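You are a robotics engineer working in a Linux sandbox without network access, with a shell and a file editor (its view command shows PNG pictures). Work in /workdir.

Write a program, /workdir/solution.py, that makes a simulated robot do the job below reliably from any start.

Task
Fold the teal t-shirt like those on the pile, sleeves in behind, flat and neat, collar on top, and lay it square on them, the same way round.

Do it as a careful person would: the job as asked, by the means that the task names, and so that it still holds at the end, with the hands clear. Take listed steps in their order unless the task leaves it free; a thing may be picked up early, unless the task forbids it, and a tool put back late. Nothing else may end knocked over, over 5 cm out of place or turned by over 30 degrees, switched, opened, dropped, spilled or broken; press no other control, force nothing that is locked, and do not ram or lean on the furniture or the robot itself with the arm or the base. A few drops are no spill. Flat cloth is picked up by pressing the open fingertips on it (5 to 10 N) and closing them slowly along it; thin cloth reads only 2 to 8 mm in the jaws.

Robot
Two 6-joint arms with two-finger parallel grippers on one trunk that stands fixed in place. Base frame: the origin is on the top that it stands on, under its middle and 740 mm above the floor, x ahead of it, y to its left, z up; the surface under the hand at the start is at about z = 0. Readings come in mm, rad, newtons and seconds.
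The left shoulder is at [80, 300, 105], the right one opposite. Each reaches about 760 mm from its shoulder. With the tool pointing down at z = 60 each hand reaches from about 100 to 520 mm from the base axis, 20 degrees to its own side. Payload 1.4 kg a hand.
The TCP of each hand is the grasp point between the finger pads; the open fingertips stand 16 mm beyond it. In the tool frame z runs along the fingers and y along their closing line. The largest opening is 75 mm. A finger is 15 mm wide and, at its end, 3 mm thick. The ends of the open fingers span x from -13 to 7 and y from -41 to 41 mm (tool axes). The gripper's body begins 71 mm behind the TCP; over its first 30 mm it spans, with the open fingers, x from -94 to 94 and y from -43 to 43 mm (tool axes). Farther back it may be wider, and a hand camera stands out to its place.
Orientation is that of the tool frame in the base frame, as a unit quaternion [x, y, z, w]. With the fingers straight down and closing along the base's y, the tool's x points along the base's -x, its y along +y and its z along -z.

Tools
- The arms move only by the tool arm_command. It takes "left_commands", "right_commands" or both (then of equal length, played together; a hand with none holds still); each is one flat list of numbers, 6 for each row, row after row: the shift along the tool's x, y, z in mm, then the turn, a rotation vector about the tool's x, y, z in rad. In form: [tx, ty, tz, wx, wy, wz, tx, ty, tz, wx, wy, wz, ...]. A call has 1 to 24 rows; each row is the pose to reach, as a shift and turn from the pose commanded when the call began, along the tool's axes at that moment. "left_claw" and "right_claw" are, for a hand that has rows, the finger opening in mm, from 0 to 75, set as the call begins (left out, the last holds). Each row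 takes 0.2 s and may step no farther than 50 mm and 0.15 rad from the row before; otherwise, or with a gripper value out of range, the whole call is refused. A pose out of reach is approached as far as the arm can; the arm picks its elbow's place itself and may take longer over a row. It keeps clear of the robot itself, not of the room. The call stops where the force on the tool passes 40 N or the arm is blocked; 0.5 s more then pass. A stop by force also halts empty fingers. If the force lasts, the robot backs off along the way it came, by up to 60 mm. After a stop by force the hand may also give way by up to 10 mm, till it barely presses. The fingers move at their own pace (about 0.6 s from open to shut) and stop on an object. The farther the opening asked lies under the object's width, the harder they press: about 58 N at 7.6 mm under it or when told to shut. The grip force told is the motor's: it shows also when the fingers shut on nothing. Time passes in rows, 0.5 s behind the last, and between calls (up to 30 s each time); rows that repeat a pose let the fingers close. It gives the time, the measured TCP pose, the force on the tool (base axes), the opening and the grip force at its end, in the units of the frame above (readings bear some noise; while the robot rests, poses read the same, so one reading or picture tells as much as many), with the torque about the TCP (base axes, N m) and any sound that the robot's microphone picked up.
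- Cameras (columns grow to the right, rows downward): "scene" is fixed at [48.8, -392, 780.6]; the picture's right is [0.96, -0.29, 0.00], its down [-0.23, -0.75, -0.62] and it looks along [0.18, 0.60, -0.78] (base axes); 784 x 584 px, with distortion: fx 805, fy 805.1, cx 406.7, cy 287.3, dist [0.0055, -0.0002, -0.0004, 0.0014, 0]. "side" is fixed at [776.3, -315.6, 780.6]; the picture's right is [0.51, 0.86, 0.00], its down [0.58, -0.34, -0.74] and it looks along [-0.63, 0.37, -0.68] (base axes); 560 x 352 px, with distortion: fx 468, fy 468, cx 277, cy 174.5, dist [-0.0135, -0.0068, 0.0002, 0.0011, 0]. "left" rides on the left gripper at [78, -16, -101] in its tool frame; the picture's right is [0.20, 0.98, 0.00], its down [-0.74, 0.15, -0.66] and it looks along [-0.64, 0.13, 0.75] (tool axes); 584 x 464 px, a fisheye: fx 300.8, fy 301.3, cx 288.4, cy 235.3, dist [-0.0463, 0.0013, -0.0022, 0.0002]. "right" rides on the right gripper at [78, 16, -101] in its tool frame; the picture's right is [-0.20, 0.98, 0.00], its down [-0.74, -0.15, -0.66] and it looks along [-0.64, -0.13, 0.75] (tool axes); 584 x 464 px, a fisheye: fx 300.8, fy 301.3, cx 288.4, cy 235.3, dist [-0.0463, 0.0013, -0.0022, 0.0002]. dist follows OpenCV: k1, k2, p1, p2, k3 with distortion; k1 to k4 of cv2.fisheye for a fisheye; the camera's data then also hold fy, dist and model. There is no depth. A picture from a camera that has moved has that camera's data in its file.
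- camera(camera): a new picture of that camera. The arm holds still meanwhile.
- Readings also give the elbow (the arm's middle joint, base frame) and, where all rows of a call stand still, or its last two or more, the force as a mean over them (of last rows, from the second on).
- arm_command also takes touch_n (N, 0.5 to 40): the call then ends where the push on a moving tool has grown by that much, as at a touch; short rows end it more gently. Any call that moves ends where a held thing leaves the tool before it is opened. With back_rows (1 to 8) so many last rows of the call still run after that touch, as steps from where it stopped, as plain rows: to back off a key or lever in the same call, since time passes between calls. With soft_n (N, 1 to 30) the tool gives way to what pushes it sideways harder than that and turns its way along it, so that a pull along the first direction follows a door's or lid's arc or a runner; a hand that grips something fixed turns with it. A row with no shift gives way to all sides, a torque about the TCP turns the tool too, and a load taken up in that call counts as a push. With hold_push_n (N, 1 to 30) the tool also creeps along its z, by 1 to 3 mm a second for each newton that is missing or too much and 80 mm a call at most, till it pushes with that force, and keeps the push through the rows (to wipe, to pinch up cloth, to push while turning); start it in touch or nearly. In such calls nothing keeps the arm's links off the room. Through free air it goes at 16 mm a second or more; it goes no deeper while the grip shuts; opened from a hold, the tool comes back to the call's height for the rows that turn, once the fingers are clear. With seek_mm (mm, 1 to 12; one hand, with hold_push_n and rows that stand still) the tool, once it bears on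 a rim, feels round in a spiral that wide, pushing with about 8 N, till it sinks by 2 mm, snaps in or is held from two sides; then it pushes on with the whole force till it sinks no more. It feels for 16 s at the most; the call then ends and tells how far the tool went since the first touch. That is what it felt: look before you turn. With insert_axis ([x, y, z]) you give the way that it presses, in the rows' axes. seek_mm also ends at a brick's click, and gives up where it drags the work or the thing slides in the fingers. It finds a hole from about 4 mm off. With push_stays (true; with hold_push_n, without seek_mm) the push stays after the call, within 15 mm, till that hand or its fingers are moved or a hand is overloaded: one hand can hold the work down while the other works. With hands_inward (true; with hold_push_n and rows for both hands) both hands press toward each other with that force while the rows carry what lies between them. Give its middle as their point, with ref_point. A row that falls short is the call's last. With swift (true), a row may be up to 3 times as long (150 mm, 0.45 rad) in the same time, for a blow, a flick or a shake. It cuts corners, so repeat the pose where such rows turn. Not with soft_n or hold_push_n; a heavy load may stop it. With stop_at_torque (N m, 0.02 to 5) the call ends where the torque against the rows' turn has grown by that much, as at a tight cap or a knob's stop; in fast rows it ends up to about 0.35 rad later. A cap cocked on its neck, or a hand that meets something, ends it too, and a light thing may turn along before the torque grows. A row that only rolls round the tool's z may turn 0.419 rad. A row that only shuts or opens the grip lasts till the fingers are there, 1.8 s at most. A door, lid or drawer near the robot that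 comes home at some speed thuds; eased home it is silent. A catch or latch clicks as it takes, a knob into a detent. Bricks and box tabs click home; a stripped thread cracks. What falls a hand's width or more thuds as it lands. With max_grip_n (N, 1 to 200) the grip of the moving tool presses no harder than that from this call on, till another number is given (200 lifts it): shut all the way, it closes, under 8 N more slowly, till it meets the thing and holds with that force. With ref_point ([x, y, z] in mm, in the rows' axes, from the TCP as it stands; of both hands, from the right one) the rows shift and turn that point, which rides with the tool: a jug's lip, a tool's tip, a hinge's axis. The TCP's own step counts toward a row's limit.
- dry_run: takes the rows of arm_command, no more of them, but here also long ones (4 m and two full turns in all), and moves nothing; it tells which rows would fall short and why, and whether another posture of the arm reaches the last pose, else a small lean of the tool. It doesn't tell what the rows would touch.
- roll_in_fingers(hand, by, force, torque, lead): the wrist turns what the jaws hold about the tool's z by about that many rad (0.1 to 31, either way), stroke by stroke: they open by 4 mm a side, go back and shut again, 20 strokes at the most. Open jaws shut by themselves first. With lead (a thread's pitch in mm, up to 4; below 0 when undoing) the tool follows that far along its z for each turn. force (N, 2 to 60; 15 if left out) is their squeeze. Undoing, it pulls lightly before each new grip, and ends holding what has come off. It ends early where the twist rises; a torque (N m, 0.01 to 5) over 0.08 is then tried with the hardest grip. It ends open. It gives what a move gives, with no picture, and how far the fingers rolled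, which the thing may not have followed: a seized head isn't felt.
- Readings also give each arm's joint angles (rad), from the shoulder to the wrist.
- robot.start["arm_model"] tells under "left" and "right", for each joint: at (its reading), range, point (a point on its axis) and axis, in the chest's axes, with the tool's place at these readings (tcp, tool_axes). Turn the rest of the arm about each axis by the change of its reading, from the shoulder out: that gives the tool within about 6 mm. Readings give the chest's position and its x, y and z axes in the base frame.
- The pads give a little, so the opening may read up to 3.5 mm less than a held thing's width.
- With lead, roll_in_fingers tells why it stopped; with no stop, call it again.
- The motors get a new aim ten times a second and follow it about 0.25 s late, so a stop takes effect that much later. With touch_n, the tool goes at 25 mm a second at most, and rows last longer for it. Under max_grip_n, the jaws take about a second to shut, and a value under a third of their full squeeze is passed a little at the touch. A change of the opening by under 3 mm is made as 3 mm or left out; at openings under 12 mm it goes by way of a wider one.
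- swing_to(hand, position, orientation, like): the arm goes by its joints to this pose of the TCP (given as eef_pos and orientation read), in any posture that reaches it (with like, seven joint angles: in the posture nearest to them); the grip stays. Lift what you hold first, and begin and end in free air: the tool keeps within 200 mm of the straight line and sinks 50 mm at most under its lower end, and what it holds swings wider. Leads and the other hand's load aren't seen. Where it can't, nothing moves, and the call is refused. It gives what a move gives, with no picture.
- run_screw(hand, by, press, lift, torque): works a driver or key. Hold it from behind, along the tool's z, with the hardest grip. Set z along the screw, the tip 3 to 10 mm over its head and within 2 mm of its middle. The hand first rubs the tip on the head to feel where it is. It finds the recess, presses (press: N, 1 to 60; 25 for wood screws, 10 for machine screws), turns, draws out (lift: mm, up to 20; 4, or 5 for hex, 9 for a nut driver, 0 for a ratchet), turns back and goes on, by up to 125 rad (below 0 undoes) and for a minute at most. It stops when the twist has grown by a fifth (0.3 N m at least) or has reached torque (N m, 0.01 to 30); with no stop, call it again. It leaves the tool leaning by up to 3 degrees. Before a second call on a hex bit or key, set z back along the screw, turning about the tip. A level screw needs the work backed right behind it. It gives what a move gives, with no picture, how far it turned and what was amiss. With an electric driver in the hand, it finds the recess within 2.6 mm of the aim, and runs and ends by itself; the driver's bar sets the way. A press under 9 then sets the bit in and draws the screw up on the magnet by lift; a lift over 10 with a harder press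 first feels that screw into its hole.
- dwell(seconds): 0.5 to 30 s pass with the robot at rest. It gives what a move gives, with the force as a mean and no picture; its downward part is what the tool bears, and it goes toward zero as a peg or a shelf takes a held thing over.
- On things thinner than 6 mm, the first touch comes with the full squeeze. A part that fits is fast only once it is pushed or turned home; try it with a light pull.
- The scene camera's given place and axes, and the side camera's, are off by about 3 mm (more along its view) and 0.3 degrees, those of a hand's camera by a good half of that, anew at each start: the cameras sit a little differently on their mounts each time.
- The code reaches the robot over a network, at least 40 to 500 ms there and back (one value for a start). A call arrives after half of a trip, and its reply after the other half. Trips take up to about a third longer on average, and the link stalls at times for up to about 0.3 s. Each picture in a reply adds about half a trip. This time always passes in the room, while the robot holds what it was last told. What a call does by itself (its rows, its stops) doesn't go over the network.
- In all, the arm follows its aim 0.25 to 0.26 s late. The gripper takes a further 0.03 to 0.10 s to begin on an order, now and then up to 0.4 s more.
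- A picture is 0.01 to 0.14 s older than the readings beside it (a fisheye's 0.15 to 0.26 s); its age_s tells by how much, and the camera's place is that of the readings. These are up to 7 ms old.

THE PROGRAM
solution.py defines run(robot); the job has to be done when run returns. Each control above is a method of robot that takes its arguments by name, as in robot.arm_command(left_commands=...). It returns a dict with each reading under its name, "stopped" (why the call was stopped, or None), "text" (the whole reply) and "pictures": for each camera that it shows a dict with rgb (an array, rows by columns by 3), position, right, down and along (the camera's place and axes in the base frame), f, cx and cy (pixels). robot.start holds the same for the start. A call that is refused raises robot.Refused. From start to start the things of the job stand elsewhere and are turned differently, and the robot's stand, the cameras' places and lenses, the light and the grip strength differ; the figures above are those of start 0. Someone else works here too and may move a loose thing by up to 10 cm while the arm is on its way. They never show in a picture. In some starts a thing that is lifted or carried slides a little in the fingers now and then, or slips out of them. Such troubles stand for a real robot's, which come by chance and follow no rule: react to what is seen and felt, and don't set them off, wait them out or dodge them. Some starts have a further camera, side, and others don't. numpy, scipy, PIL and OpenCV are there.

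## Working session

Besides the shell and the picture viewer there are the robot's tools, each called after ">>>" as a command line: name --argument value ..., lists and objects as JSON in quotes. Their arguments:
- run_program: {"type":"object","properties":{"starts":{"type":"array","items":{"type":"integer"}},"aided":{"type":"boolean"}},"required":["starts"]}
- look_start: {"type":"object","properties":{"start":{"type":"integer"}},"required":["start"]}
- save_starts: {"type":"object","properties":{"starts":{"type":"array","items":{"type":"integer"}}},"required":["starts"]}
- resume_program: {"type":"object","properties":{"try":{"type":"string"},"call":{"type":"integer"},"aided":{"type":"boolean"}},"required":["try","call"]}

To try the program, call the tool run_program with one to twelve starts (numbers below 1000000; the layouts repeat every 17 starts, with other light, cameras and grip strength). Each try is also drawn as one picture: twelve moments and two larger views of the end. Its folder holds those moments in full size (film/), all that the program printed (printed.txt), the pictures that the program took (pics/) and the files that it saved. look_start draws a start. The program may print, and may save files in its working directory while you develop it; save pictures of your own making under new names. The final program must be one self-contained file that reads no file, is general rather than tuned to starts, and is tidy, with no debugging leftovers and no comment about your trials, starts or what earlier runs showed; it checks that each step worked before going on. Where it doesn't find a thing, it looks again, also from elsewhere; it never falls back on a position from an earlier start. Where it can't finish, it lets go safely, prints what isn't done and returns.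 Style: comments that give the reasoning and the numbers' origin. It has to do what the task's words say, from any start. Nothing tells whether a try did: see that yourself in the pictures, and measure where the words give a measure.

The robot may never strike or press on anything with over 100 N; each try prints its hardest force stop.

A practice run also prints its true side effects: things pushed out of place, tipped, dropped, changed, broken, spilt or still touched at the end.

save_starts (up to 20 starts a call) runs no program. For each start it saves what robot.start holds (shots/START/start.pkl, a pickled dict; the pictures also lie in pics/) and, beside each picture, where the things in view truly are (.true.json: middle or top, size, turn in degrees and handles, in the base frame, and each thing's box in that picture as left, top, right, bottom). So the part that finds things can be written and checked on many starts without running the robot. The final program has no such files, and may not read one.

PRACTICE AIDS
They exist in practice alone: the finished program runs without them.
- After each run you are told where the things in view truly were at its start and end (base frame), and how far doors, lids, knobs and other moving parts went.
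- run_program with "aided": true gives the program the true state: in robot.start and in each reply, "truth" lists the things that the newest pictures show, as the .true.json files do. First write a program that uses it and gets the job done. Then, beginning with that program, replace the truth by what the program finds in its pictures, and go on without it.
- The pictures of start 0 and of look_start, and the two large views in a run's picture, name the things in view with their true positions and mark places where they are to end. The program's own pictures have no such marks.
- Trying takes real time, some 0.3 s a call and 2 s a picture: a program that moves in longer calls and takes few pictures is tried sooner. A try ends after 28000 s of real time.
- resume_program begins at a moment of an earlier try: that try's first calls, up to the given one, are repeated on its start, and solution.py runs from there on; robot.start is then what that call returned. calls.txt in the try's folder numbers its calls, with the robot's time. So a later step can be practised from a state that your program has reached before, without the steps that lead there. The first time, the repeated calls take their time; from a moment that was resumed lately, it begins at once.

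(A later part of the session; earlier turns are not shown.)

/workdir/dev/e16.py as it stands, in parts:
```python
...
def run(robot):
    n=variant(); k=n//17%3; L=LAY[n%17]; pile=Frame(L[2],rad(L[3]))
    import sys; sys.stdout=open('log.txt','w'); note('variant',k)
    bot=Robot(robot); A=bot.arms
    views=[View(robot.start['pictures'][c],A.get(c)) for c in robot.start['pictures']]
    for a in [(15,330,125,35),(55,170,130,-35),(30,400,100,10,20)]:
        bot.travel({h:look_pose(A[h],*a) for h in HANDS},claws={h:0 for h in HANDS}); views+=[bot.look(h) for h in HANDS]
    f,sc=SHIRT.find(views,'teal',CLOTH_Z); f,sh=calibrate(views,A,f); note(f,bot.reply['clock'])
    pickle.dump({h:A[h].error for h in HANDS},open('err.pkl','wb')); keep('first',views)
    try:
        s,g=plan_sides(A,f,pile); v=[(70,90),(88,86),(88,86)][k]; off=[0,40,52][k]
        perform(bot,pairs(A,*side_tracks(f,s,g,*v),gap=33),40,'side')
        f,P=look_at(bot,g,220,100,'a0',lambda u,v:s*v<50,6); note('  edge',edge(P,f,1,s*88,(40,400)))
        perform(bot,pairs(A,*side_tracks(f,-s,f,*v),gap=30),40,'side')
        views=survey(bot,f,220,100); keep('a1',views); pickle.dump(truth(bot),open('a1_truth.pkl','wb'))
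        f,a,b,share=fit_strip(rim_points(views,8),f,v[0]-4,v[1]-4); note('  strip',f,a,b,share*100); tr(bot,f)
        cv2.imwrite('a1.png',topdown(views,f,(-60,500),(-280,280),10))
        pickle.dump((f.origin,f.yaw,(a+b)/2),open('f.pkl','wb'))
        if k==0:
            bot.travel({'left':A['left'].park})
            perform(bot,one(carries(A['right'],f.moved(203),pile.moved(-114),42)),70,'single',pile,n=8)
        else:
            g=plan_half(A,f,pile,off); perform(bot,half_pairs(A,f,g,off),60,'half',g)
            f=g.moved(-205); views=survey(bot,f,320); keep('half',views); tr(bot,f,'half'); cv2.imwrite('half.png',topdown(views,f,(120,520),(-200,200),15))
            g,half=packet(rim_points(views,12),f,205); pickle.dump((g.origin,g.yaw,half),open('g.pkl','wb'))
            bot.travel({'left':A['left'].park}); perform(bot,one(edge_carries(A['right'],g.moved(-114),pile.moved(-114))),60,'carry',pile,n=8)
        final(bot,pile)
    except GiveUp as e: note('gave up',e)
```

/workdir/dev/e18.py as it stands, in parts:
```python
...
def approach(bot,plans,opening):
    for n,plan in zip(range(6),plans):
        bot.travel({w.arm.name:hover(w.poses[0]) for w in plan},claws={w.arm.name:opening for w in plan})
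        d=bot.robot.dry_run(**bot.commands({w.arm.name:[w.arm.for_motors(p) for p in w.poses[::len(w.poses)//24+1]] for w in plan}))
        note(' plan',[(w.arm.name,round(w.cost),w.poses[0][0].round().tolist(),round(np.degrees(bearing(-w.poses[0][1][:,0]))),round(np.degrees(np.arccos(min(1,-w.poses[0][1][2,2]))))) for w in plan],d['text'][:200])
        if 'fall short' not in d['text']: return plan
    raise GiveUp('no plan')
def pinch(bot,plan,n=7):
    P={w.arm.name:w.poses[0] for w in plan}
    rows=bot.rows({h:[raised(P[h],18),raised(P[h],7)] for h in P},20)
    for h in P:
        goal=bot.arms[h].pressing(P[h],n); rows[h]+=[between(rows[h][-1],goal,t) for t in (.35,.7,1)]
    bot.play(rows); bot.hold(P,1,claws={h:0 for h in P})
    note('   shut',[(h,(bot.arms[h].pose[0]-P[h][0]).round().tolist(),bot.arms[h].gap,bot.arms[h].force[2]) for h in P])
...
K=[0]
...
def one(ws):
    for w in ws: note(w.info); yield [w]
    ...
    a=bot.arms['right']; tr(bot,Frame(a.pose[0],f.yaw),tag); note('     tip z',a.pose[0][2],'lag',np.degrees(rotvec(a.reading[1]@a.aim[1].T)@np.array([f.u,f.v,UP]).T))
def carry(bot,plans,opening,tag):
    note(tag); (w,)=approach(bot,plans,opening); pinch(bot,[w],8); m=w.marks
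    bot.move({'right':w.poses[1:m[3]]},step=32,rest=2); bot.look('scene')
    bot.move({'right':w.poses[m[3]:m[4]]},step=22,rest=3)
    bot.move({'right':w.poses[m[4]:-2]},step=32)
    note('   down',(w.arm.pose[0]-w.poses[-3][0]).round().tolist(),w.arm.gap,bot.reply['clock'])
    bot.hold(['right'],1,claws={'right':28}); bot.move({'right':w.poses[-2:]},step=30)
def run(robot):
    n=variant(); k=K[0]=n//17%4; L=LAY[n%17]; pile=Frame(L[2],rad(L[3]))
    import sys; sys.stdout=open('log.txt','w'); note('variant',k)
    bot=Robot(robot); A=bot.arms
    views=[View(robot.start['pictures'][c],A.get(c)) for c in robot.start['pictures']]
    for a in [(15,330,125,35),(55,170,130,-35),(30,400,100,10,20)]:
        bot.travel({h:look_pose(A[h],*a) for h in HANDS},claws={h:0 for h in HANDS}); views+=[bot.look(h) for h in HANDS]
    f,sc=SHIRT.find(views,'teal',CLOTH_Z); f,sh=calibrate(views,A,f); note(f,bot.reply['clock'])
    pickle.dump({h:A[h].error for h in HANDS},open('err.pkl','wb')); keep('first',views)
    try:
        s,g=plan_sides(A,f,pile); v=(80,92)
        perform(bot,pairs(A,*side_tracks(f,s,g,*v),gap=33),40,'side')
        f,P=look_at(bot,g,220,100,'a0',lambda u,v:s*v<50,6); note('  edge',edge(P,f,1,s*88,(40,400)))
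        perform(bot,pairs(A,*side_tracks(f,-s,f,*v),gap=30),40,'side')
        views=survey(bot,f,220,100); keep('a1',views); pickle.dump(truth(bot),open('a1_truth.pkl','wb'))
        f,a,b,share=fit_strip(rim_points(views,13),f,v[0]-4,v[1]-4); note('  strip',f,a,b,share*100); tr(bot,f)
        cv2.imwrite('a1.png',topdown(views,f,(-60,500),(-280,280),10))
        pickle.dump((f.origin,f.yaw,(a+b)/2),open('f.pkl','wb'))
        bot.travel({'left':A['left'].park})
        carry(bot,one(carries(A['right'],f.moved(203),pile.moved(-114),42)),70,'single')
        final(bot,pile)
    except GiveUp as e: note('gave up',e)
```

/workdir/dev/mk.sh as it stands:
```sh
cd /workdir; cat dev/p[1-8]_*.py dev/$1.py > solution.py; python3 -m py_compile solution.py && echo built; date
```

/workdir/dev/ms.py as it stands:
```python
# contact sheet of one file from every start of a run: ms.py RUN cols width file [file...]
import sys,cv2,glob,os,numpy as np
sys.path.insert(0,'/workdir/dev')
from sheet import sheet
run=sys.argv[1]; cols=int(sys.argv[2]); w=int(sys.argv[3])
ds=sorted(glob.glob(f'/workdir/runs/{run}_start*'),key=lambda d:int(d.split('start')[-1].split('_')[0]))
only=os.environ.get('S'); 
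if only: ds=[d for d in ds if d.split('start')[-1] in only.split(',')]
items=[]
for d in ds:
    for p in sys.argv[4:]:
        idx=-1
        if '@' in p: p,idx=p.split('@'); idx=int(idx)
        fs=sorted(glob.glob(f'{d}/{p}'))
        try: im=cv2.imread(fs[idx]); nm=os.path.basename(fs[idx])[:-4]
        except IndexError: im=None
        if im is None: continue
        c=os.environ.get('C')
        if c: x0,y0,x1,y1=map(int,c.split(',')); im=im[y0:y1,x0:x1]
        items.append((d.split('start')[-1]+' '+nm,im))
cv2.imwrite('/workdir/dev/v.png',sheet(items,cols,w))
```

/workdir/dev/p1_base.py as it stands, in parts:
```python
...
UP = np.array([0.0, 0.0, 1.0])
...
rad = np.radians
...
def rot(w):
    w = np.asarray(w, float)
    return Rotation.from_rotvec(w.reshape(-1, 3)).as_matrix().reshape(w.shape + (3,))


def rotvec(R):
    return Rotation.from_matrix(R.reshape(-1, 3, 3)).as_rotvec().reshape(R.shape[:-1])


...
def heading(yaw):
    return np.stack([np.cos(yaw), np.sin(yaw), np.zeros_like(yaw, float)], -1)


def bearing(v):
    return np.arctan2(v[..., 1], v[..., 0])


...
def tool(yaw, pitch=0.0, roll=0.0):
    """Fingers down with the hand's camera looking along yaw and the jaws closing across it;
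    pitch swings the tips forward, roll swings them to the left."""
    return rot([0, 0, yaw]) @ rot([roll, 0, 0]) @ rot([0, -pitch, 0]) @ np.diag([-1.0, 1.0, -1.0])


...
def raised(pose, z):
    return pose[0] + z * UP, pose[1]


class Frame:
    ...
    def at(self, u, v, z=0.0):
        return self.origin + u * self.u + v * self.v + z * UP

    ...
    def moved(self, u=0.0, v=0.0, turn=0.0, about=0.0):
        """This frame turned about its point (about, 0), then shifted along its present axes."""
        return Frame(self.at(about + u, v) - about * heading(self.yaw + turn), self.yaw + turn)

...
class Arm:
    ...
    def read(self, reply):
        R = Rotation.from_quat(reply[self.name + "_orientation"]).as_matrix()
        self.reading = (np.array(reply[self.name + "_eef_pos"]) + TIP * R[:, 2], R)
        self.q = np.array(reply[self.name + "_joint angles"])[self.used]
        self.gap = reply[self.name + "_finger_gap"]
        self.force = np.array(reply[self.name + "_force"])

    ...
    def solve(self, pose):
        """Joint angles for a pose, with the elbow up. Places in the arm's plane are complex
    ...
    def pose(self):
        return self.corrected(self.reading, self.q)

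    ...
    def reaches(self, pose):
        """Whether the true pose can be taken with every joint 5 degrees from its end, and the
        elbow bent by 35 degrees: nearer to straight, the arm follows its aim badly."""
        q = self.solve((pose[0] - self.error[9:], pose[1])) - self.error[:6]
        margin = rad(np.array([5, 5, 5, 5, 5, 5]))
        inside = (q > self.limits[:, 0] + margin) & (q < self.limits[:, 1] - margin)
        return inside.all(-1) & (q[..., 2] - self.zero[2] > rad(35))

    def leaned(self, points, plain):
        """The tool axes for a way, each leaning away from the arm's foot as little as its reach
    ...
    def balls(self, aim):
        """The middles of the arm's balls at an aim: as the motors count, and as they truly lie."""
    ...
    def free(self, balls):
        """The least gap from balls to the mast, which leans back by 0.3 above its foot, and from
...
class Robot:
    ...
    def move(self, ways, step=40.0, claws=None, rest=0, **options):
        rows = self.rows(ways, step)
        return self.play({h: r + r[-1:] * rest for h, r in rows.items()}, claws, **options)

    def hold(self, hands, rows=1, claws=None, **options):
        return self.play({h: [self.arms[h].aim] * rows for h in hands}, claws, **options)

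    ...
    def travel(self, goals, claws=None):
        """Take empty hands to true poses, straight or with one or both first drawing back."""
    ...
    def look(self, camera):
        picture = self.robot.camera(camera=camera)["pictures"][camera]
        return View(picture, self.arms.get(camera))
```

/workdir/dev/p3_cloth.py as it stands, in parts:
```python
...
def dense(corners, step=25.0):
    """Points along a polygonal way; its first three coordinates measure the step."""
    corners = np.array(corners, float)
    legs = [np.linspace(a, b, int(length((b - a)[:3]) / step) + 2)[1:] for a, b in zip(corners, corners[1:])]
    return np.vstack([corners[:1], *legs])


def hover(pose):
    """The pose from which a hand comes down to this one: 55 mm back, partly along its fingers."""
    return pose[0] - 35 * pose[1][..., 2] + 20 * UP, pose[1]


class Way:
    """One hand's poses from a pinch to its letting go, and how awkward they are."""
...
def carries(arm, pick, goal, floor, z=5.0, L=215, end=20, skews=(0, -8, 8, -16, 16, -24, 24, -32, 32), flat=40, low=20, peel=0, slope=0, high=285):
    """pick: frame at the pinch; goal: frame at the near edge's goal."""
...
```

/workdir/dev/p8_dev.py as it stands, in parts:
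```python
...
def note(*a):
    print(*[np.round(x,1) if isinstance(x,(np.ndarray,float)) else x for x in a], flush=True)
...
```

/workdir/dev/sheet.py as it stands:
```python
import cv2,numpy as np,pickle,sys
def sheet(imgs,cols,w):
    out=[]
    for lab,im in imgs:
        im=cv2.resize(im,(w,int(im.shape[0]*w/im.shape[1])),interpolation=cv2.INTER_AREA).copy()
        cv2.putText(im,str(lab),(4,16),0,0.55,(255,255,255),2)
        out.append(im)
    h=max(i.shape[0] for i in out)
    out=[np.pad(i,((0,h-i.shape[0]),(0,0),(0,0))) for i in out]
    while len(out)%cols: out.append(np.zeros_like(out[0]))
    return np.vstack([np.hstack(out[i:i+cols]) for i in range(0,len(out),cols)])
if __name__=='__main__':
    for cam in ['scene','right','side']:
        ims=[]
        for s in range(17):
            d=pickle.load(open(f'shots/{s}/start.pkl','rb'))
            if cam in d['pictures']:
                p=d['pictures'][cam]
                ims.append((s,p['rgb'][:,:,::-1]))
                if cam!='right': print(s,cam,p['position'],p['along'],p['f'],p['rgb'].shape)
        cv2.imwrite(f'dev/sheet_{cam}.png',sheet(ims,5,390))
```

View /workdir/dev/v.png

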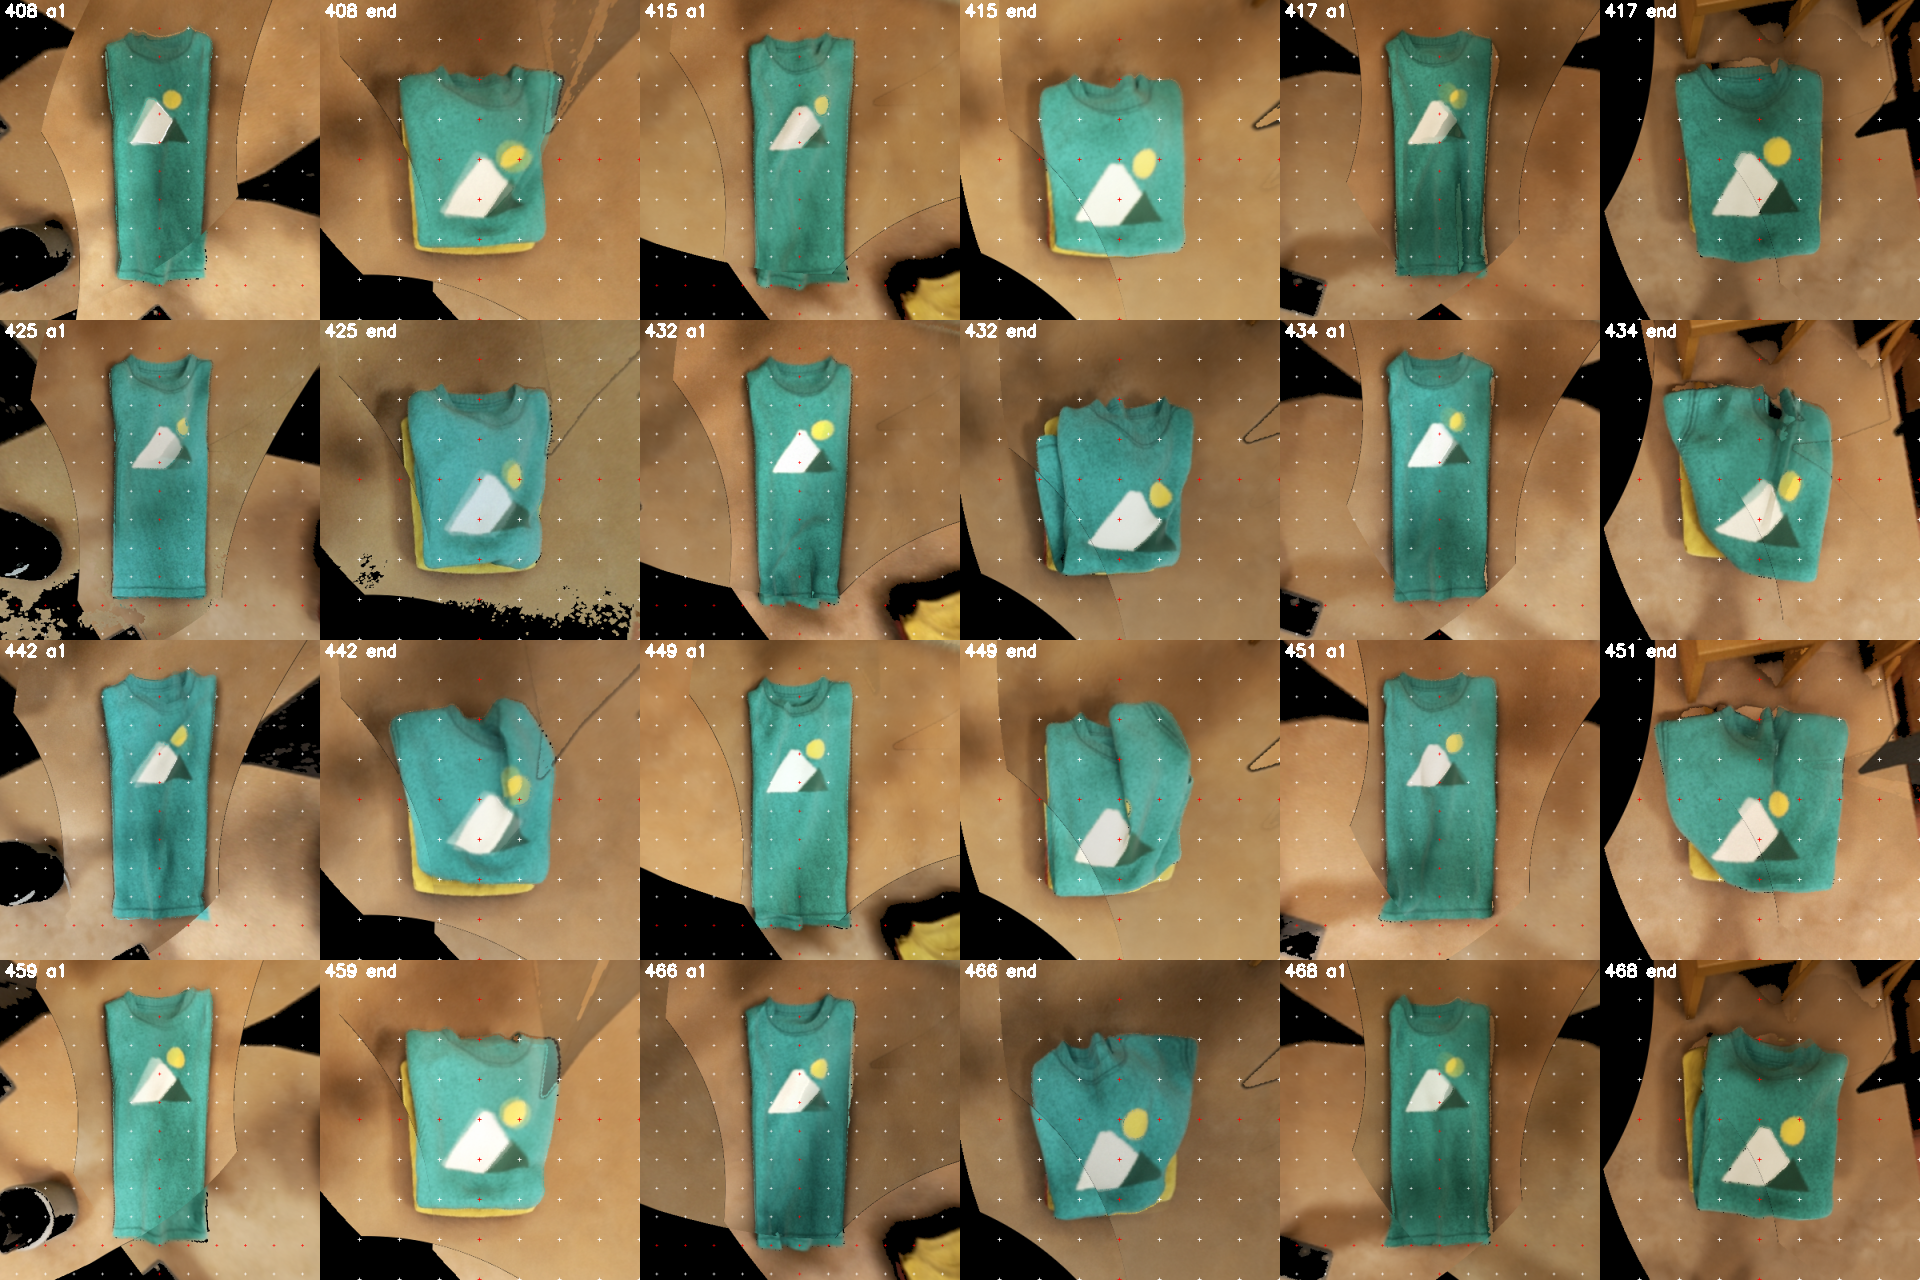

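```bash
cd /workdir/dev; C=300,80,784,584 python3 ms.py 021 4 440 'pics/*scene.png@-1'; grep -h flip ../runs/021_start*/log.txt
```

```text
{'flip': -90, 'pitch': 18, 'skew': 0, 'lean': 0, 'rt': [(-20, 0), (-30, 0), (-50, 0), (-40, 0), (-40, 0)]}
{'flip': -90, 'pitch': 9, 'skew': 0, 'lean': 0, 'rt': [(-20, 0), (-40, 0), (-50, 0), (-40, 0), (-40, 0)]}
{'flip': 90, 'pitch': 9, 'skew': 0, 'lean': 0, 'rt': [(-30, 0), (-50, 0), (-40, 0), (-30, 0), (-40, 0)]}
{'flip': -90, 'pitch': 18, 'skew': 0, 'lean': 0, 'rt': [(-20, 0), (-30, 0), (-50, 0), (-40, 0), (-40, 0)]}
{'flip': -90, 'pitch': 18, 'skew': 8, 'lean': 0, 'rt': [(-20, 0), (-40, 0), (-40, 0), (-30, 0), (-40, 0)]}
{'flip': -90, 'pitch': -18, 'skew': 0, 'lean': 0, 'rt': [(-20, 0), (-30, 0), (-40, 0), (-30, 0), (-40, 0)]}
{'flip': -90, 'pitch': 9, 'skew': 0, 'lean': 0, 'rt': [(-10, 0), (-30, 0), (-60, 0), (-50, 0), (-40, 0)]}
{'flip': -90, 'pitch': 9, 'skew': 0, 'lean': 0, 'rt': [(-20, 0), (-40, 0), (-50, 0), (-40, 0), (-40, 0)]}
{'flip': -90, 'pitch': -26, 'skew': 0, 'lean': 0, 'rt': [(-10, 0), (-30, 0), (-40, 0), (-40, 0), (-40, 0)]}
{'flip': -90, 'pitch': 9, 'skew': 0, 'lean': 0, 'rt': [(-20, 0), (-30, 0), (-60, 0), (-50, 0), (-40, 0)]}
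{'flip': -90, 'pitch': 9, 'skew': 0, 'lean': 0, 'rt': [(-20, 0), (-40, 0), (-50, 0), (-40, 0), (-40, 0)]}
{'flip': -90, 'pitch': -9, 'skew': 8, 'lean': 0, 'rt': [(-20, 0), (-40, 0), (-40, 0), (-30, 0), (-40, 0)]}
```

View /workdir/dev/v.png

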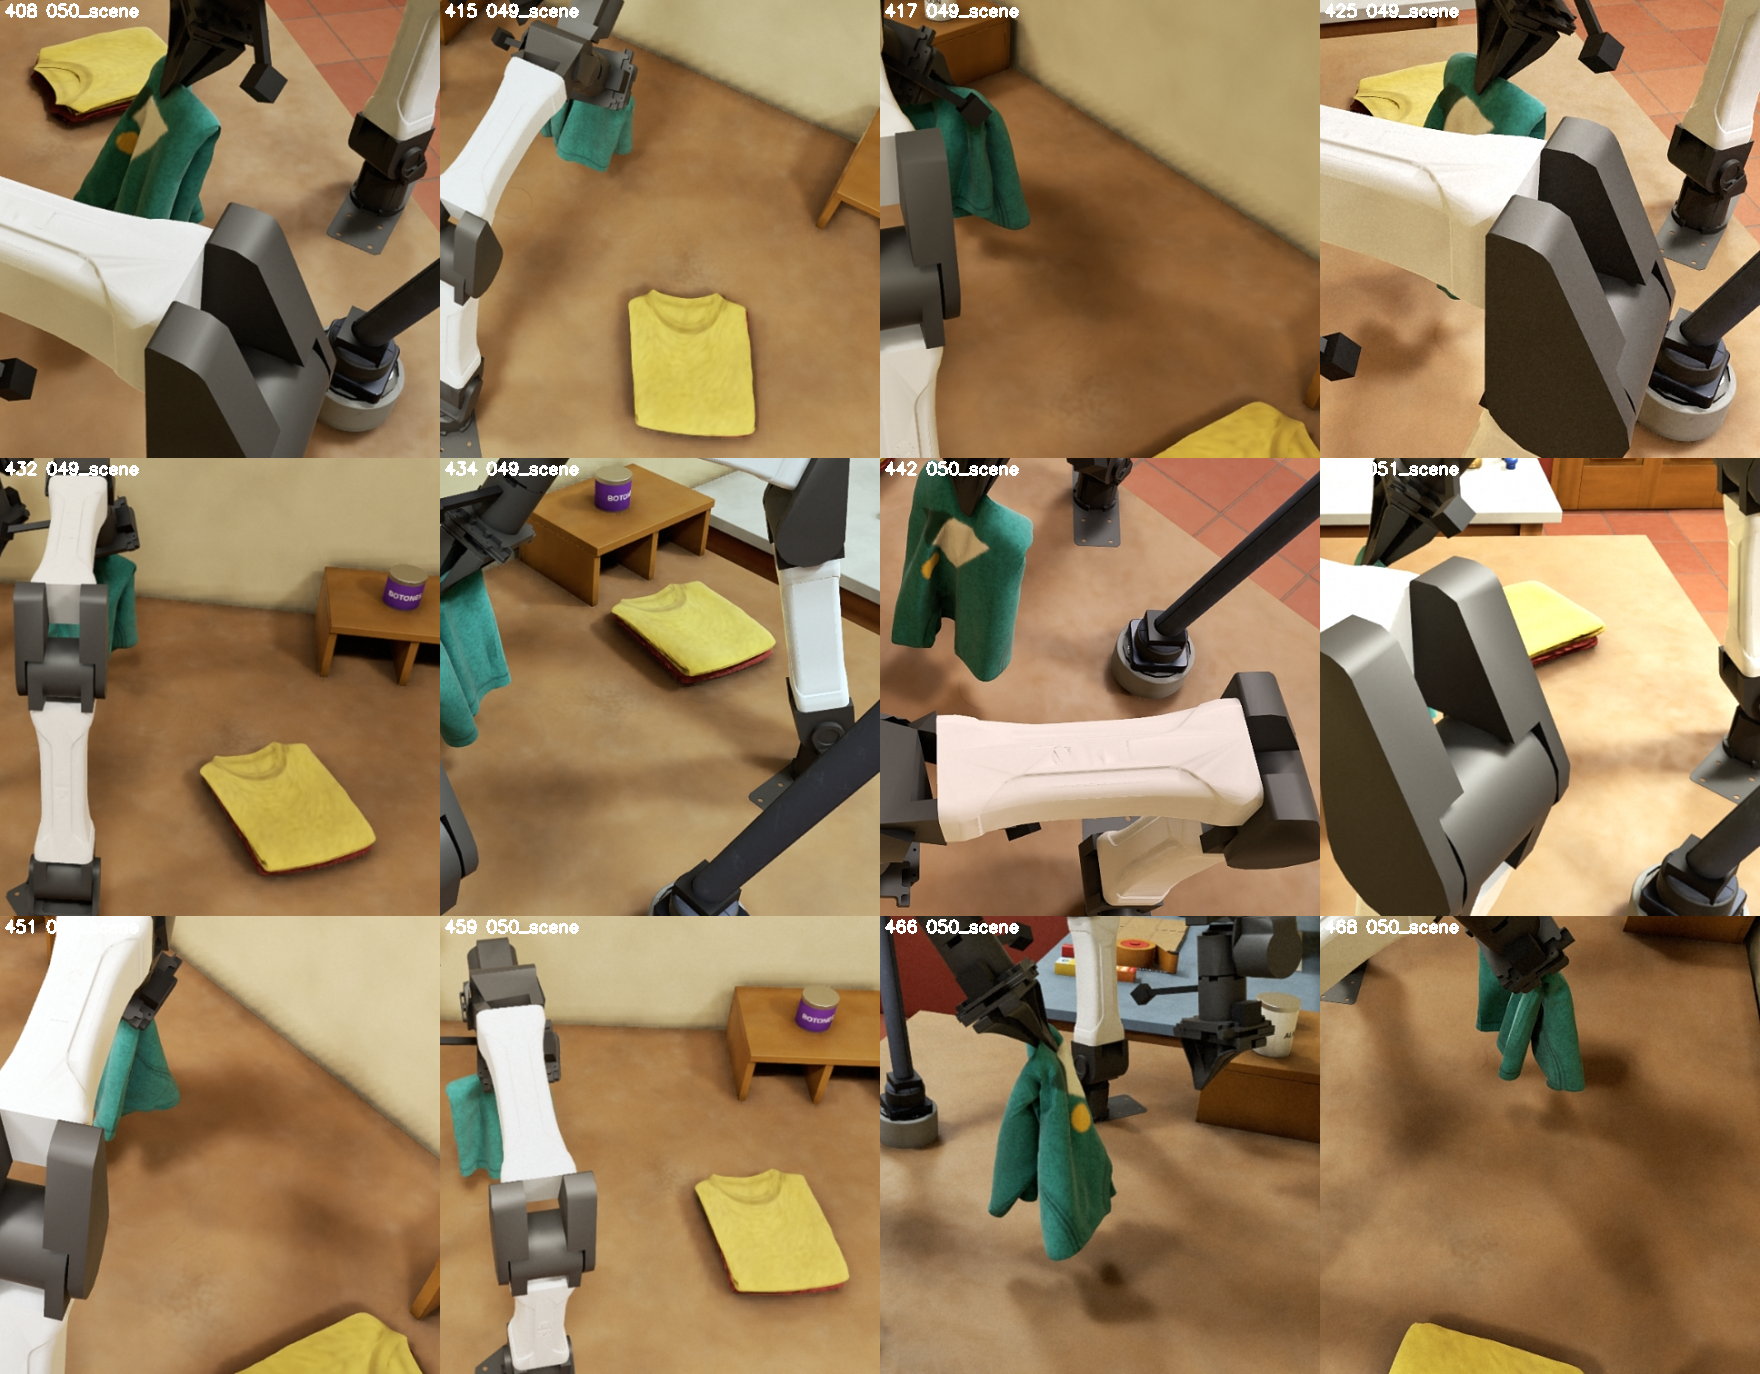

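```bash
cd /workdir; for r in 011 012 013 014 015 016 017; do d=$(ls -d runs/${r}_start* | head -1); echo "$r: $(ls -d runs/${r}_start* | wc -l) $(ls $d | tr '\n' ' ')"; done; grep -n "tow" dev/e1[0-5].py | cut -c1-260 | head -20; cd dev; S=357,358,361,362,364,366 python3 ms.py 020 6 320 half.png end.png
```

```text
011: 12 calls.txt end.pkl end.png err.pkl film film.png g.pkl half.pkl half.png log.txt pics printed.txt s0.pkl s0.png s1.pkl s1.png solution.py tow0.pkl tow0.png tow1.pkl tow1.png tow2.pkl tow2.png 
012: 12 a1.pkl a1.png calls.txt end.pkl end.png err.pkl film film.png g.pkl half.pkl half.png log.txt pics printed.txt s0.pkl s0.png solution.py 
013: 1 calls.txt film film.png log.txt pics printed.txt solution.py 
014: 1 calls.txt film film.png half.png log.txt pics printed.txt solution.py 
015: 1 calls.txt film film.png log.txt pics printed.txt s1.png solution.py 
016: 1 calls.txt end.pkl end.png film film.png log.txt pics printed.txt solution.py 
017: 12 a0.pkl a0.png a1.pkl a1.png calls.txt end.pkl end.png err.pkl f.pkl film film.png first.pkl g.pkl half.pkl half.png log.txt pics printed.txt solution.py 
dev/e10.py:7:    y=truth(bot).get('folded yellow t-shirt'); note('   own',tag,y['centre'][:2] if y and tag in('tow','end') else '',f.local(np.array(t['own_corners'])).round().astype(int).tolist(),'z',[int(c[2]) for c in t['own_corners']],'neck',f.local(np.arra
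dev/e10.py:60:def tow(bot,g,half,pile,lift=66,depth=22,opening=55,phi=None,step=30):
dev/e10.py:66:        hitch,P,back=tow_way(grip,g.yaw+phi,goal+run,pile.yaw+phi,190); cost=hitch+.2*abs(phi-rad(75))
dev/e10.py:68:    cost,hitch,P,back,phi,normal,goal,run=best; note('tow phi',np.degrees(phi),'hitch',np.degrees(hitch),P[:,0].max())
dev/e10.py:76:        bot.move({'right':way.poses[s:e]},step=step); views=[bot.look(c) for c in ['left']]; tr(bot,pile,'tow')
dev/e10.py:117:        tow(bot,g,half,pile,lift=85)
dev/e11.py:7:    y=truth(bot).get('folded yellow t-shirt'); note('   own',tag,y['centre'][:2] if y and tag in('tow','end') else '',f.local(np.array(t['own_corners'])).round().astype(int).tolist(),'z',[int(c[2]) for c in t['own_corners']],'neck',f.local(np.arra
dev/e11.py:60:def tow(bot,g,half,pile,lift=66,depth=22,opening=55,phi=None,step=30):
dev/e11.py:66:        hitch,P,back=tow_way(grip,g.yaw+phi,goal+run,pile.yaw+phi,190); cost=hitch+.2*abs(phi-rad(75))
dev/e11.py:68:    cost,hitch,P,back,phi,normal,goal,run=best; note('tow phi',np.degrees(phi),'hitch',np.degrees(hitch),P[:,0].max())
dev/e11.py:76:        bot.move({'right':way.poses[s:e]},step=step); views=[bot.look(c) for c in ['left']]; tr(bot,pile,'tow')
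dev/e12.py:7:    y=truth(bot).get('folded yellow t-shirt'); note('   own',tag,y['centre'][:2] if y and tag in('tow','end') else '',f.local(np.array(t['own_corners'])).round().astype(int).tolist(),'z',[int(c[2]) for c in t['own_corners']],'neck',f.local(np.arra
dev/e12.py:60:def tow(bot,g,half,pile,lift=66,depth=22,opening=55,phi=None,step=30):
dev/e12.py:66:        hitch,P,back=tow_way(grip,g.yaw+phi,goal+run,pile.yaw+phi,190); cost=hitch+.2*abs(phi-rad(75))
dev/e12.py:68:    cost,hitch,P,back,phi,normal,goal,run=best; note('tow phi',np.degrees(phi),'hitch',np.degrees(hitch),P[:,0].max())
dev/e12.py:76:        bot.move({'right':way.poses[s:e]},step=step); views=[bot.look(c) for c in ['left']]; tr(bot,pile,'tow')
dev/e13.py:7:    y=truth(bot).get('folded yellow t-shirt'); note('   own',tag,y['centre'][:2] if y and tag in('tow','end') else '',f.local(np.array(t['own_corners'])).round().astype(int).tolist(),'z',[int(c[2]) for c in t['own_corners']],'neck',f.local(np.arra
dev/e13.py:60:def tow(bot,g,half,pile,lift=66,depth=22,opening=55,phi=None,step=30):
dev/e13.py:66:        hitch,P,back=tow_way(grip,g.yaw+phi,goal+run,pile.yaw+phi,190); cost=hitch+.2*abs(phi-rad(75))
dev/e13.py:68:    cost,hitch,P,back,phi,normal,goal,run=best; note('tow phi',np.degrees(phi),'hitch',np.degrees(hitch),P[:,0].max())
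```

View /workdir/dev/v.png

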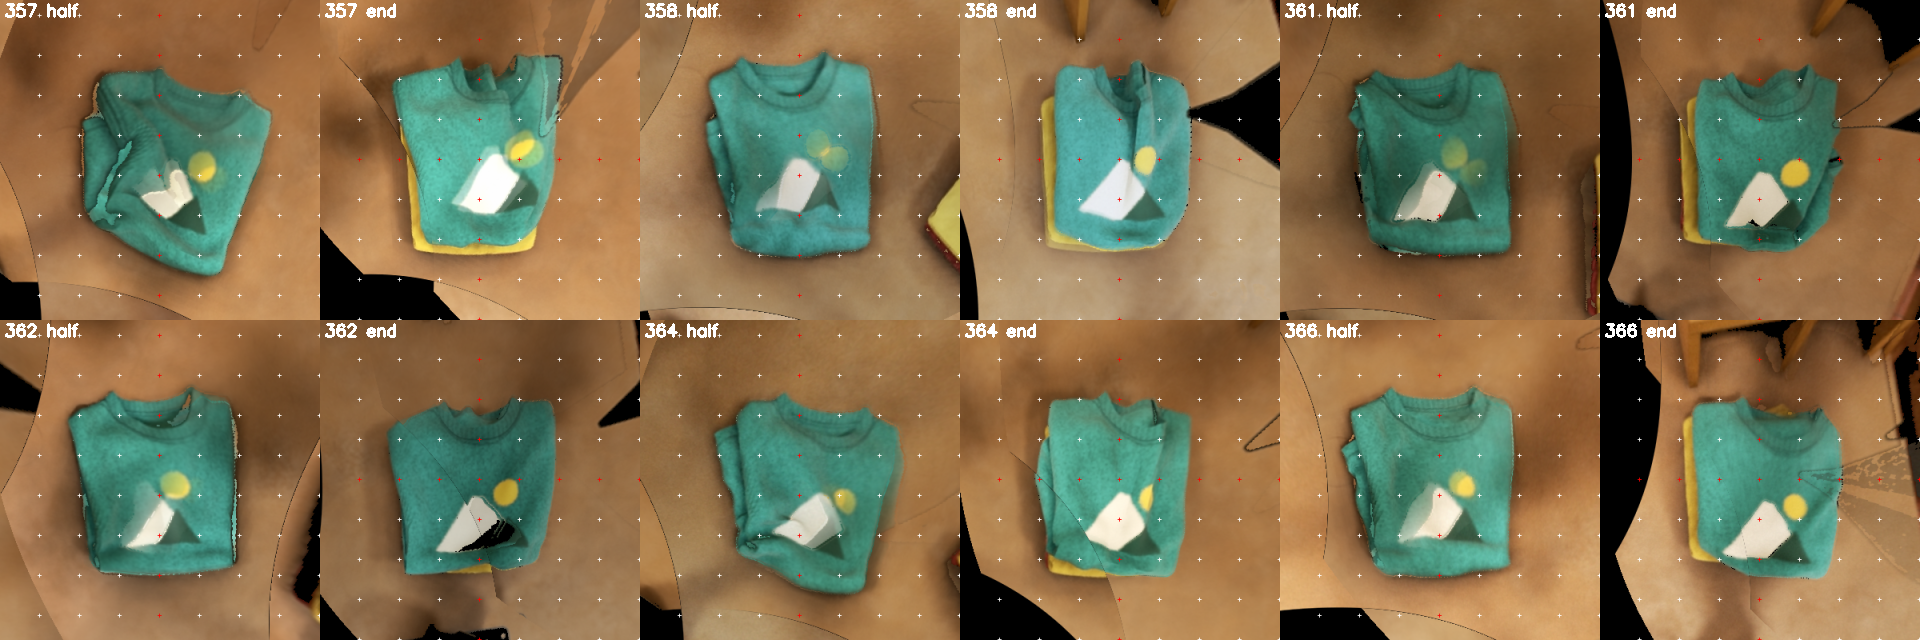

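```bash
cd /workdir/dev; python3 - <<'E'
s=open('e18.py').read()
a=s.index('def carry(bot'); b=s.index('def run(robot)')
new='''def carries(arm, pick, goal, floor, D, z=5.0, skews=(0, -8, 8, -16, 16, -24, 24), flat=45, low=22):
    L=448-U0-D; top=floor+L+8; high=top+20; end=D-8
    keys = np.array([pick.at(0, 0, z), pick.at(0, 0, z + 25), pick.at(0, 0, L - 15), pick.at(0, 0, high), goal.at(227, 0, high),
                     goal.at(223, 0, top - 20), goal.at(end + 20, 0, floor + low + 14), goal.at(end, 0, floor + low), goal.at(end-25,0,floor+low+22),goal.at(-12,0,floor+low+40)])
    flip, pitch, skew = (a.ravel() for a in np.meshgrid([-90, 90], np.arange(-44, 45, 8.8), skews))
    roll, tilt = (a.ravel() for a in np.meshgrid(np.arange(-20, 61, 10), [0, -5, 5, -10, 10, -20, 20, -30, 30]))
    grips = np.array([tool(rad(a), rad(b)) for a, b in zip(flip, pitch)])
    leans = rot(-rad(roll)[:, None] * [0, 1, 0]) @ rot(rad(tilt)[:, None] * [1, 0, 0])
    first = rot((pick.yaw + rad(skew))[:, None] * UP)
    axes = [first @ grips] * 2
    cost = np.where(arm.reaches((keys[0], axes[0])) & arm.reaches(hover((keys[0], axes[0]))), 3 * abs(skew) + pitch ** 2 / 30, np.inf)
    last = rot(goal.yaw * UP)
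    upright = tilt ** 2 / 4 + roll ** 2 / 400; lying=tilt ** 2 / 4 + (roll - flat) ** 2 / 100
    for k, turn, price in ((2, first[:, None], upright), (3, first[:, None], upright), (4, last, upright),
                           (5, last, upright), (7, last, lying), (8,last,lying/4),(9,last,lying/4)):
        tried = turn @ leans @ grips[:, None]
        good = arm.reaches((keys[k], tried)) & np.isfinite(cost)[:, None]
        if k >= 7 and good.any():
            good[good] = arm.free(arm.balls((keys[k], tried[good]))) > 12
        price = np.where(good, price, np.inf)
        cost = cost + price.min(1)
        axes += [tried[np.arange(len(tried)), price.argmin(1)]] * (2 if k == 7 else 1)
    W = dense(np.c_[keys, np.arange(len(keys))], 30)
    for i in np.argsort(cost)[:min(25, np.isfinite(cost).sum())]:
        k = np.minimum(W[:, 3].astype(int), len(keys) - 2)
        A = np.array([a[i] for a in axes])
        plain = A[k] @ rot((W[:, 3] - k)[:, None] * rotvec(A[k].swapaxes(1, 2) @ A[k + 1]))
        R, lean, whole = arm.leaned(W[:, :3], plain)
        points = W[:, :3] + 3 * R[:, :, 0]
        q = arm.solve((points, R))
        if whole and arm.reaches((points, R)).all() and abs(np.diff(q, axis=0)).max() < 0.6 and arm.free(arm.balls((points, R))).min() > 5:
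            way = Way(arm, points, R, None, cost[i])
            way.marks = [int(np.argmax(W[:, 3] >= j - 1e-6)) + 1 for j in range(10)]
            way.frames = pick, goal
            way.info = dict(flip=int(flip[i]), pitch=round(pitch[i]), skew=int(skew[i]), lean=round(np.degrees(lean.max())),
                            rt=[(round(np.degrees(np.arctan2(M[0, 2], M[2, 2]))), round(np.degrees(np.arcsin(-M[1, 2])))) for M in
                                [(first[i] if j < 4 else last).T @ A[j] @ grips[i].T for j in (2, 3, 4, 5, 7,8,9)]])
            yield way
U0=208
def carry(bot,plans,openings,tag):
    note(tag); (w,)=approach(bot,plans,openings[0]); pinch(bot,[w],8); m=w.marks
    for o in openings[1:]:
        bot.move({'right':[raised(w.poses[0],18)]},step=20); bot.hold(['right'],1,claws={'right':o}); bot.look('right'); pinch(bot,[w],8)
    bot.look('right')
    bot.move({'right':w.poses[1:m[3]]},step=32,rest=2); [bot.look(c) for c in bot.fixed]; note('  held',w.arm.gap)
    bot.move({'right':w.poses[m[3]:m[4]]},step=22,rest=3); left_look(bot,w.arm.pose[0]-70*UP)
    bot.move({'right':w.poses[m[4]:m[7]]},step=32)
    note('   down',(w.arm.pose[0]-w.poses[m[7]-1][0]).round().tolist(),w.arm.gap,bot.reply['clock'])
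    bot.hold(['right'],1,claws={'right':36}); bot.move({'right':w.poses[m[7]:]},step=25)
def left_look(bot,p):
    cv2.imwrite('hang.png',bot.look('left').picture['rgb'][...,::-1])
'''
s=s[:a]+new+s[b:]
s=s.replace("k=K[0]=n//17%4;","k=n//17%3;").replace("v=(80,92)","v=[(88,90),(80,90),(90,90)][k]; O=[(75,75),(75,75),(75,75,40)][k]; D=sum(o-8 for o in O)/2+3")
s=s.replace("carry(bot,one(carries(A['right'],f.moved(203),pile.moved(-114),42)),70,'single')","carry(bot,one(carries(A['right'],f.moved(U0),pile.moved(-114),42,D)),O,'single')\n        bot.travel({'left':A['left'].park})")
s=s.replace("        bot.travel({'left':A['left'].park})\n        carry","        az=bearing(pile.origin-A['left'].base); bot.travel({'left':(A['left'].base+230*heading(az+.25)+150*UP,tool(az,.35))})\n        carry")
open('e19.py','w').write(s)
E
sh mk.sh e19; python3 mock.py 510 511 514 517 527 528 531 534 544 545 548 551 515 512 513 516; for n in 510 511 514 517 515 512 513 516; do grep -h flip /tmp/m_start$n/log.txt; done
```

```text
built
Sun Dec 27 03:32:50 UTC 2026
510 clock 87 calls 36 []
511 clock 83 calls 37 []
514 clock 86 calls 36 []
517 clock 77 calls 35 []
527 clock 87 calls 36 []
528 clock 85 calls 37 []
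531 clock 86 calls 36 []
534 clock 77 calls 35 []
544 clock 91 calls 40 []
545 clock 90 calls 41 []
548 clock 90 calls 40 []
551 clock 82 calls 39 []
515 clock 88 calls 37 []
512 clock 90 calls 37 []
513 clock 84 calls 37 []
516 clock 88 calls 37 []
{'flip': -90, 'pitch': 9, 'skew': 0, 'lean': 0, 'rt': [(-10, 0), (-30, 0), (-50, 0), (-50, 0), (-40, 0), (-40, 0), (-40, 0)]}
{'flip': 90, 'pitch': 9, 'skew': 0, 'lean': 0, 'rt': [(-10, 0), (-30, 0), (-30, 0), (-20, 0), (-40, 0), (-40, 0), (-40, 0)]}
{'flip': -90, 'pitch': -9, 'skew': 8, 'lean': 0, 'rt': [(-20, 0), (-30, 0), (-30, 0), (-30, 0), (-40, 0), (-40, 0), (-20, 0)]}
{'flip': -90, 'pitch': 9, 'skew': 0, 'lean': 0, 'rt': [(-20, 0), (-30, 0), (-40, 0), (-30, 0), (-40, 0), (-40, 0), (-40, 0)]}
{'flip': 90, 'pitch': 0, 'skew': 0, 'lean': 0, 'rt': [(-20, 0), (-40, 0), (-20, 0), (-20, 0), (-40, 0), (-40, 0), (-10, 0)]}
{'flip': -90, 'pitch': -18, 'skew': 8, 'lean': 0, 'rt': [(0, 0), (-20, 0), (-50, 0), (-40, 0), (-40, 0), (-40, 0), (-20, -5)]}
{'flip': -90, 'pitch': -18, 'skew': 16, 'lean': 0, 'rt': [(0, 0), (-20, 0), (-40, 0), (-30, 0), (-30, 0), (-30, 0), (-20, 0)]}
{'flip': 90, 'pitch': 9, 'skew': 0, 'lean': 0, 'rt': [(-10, 0), (-30, 0), (-30, 0), (-20, 0), (-10, -5), (0, -5), (0, -10)]}
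```

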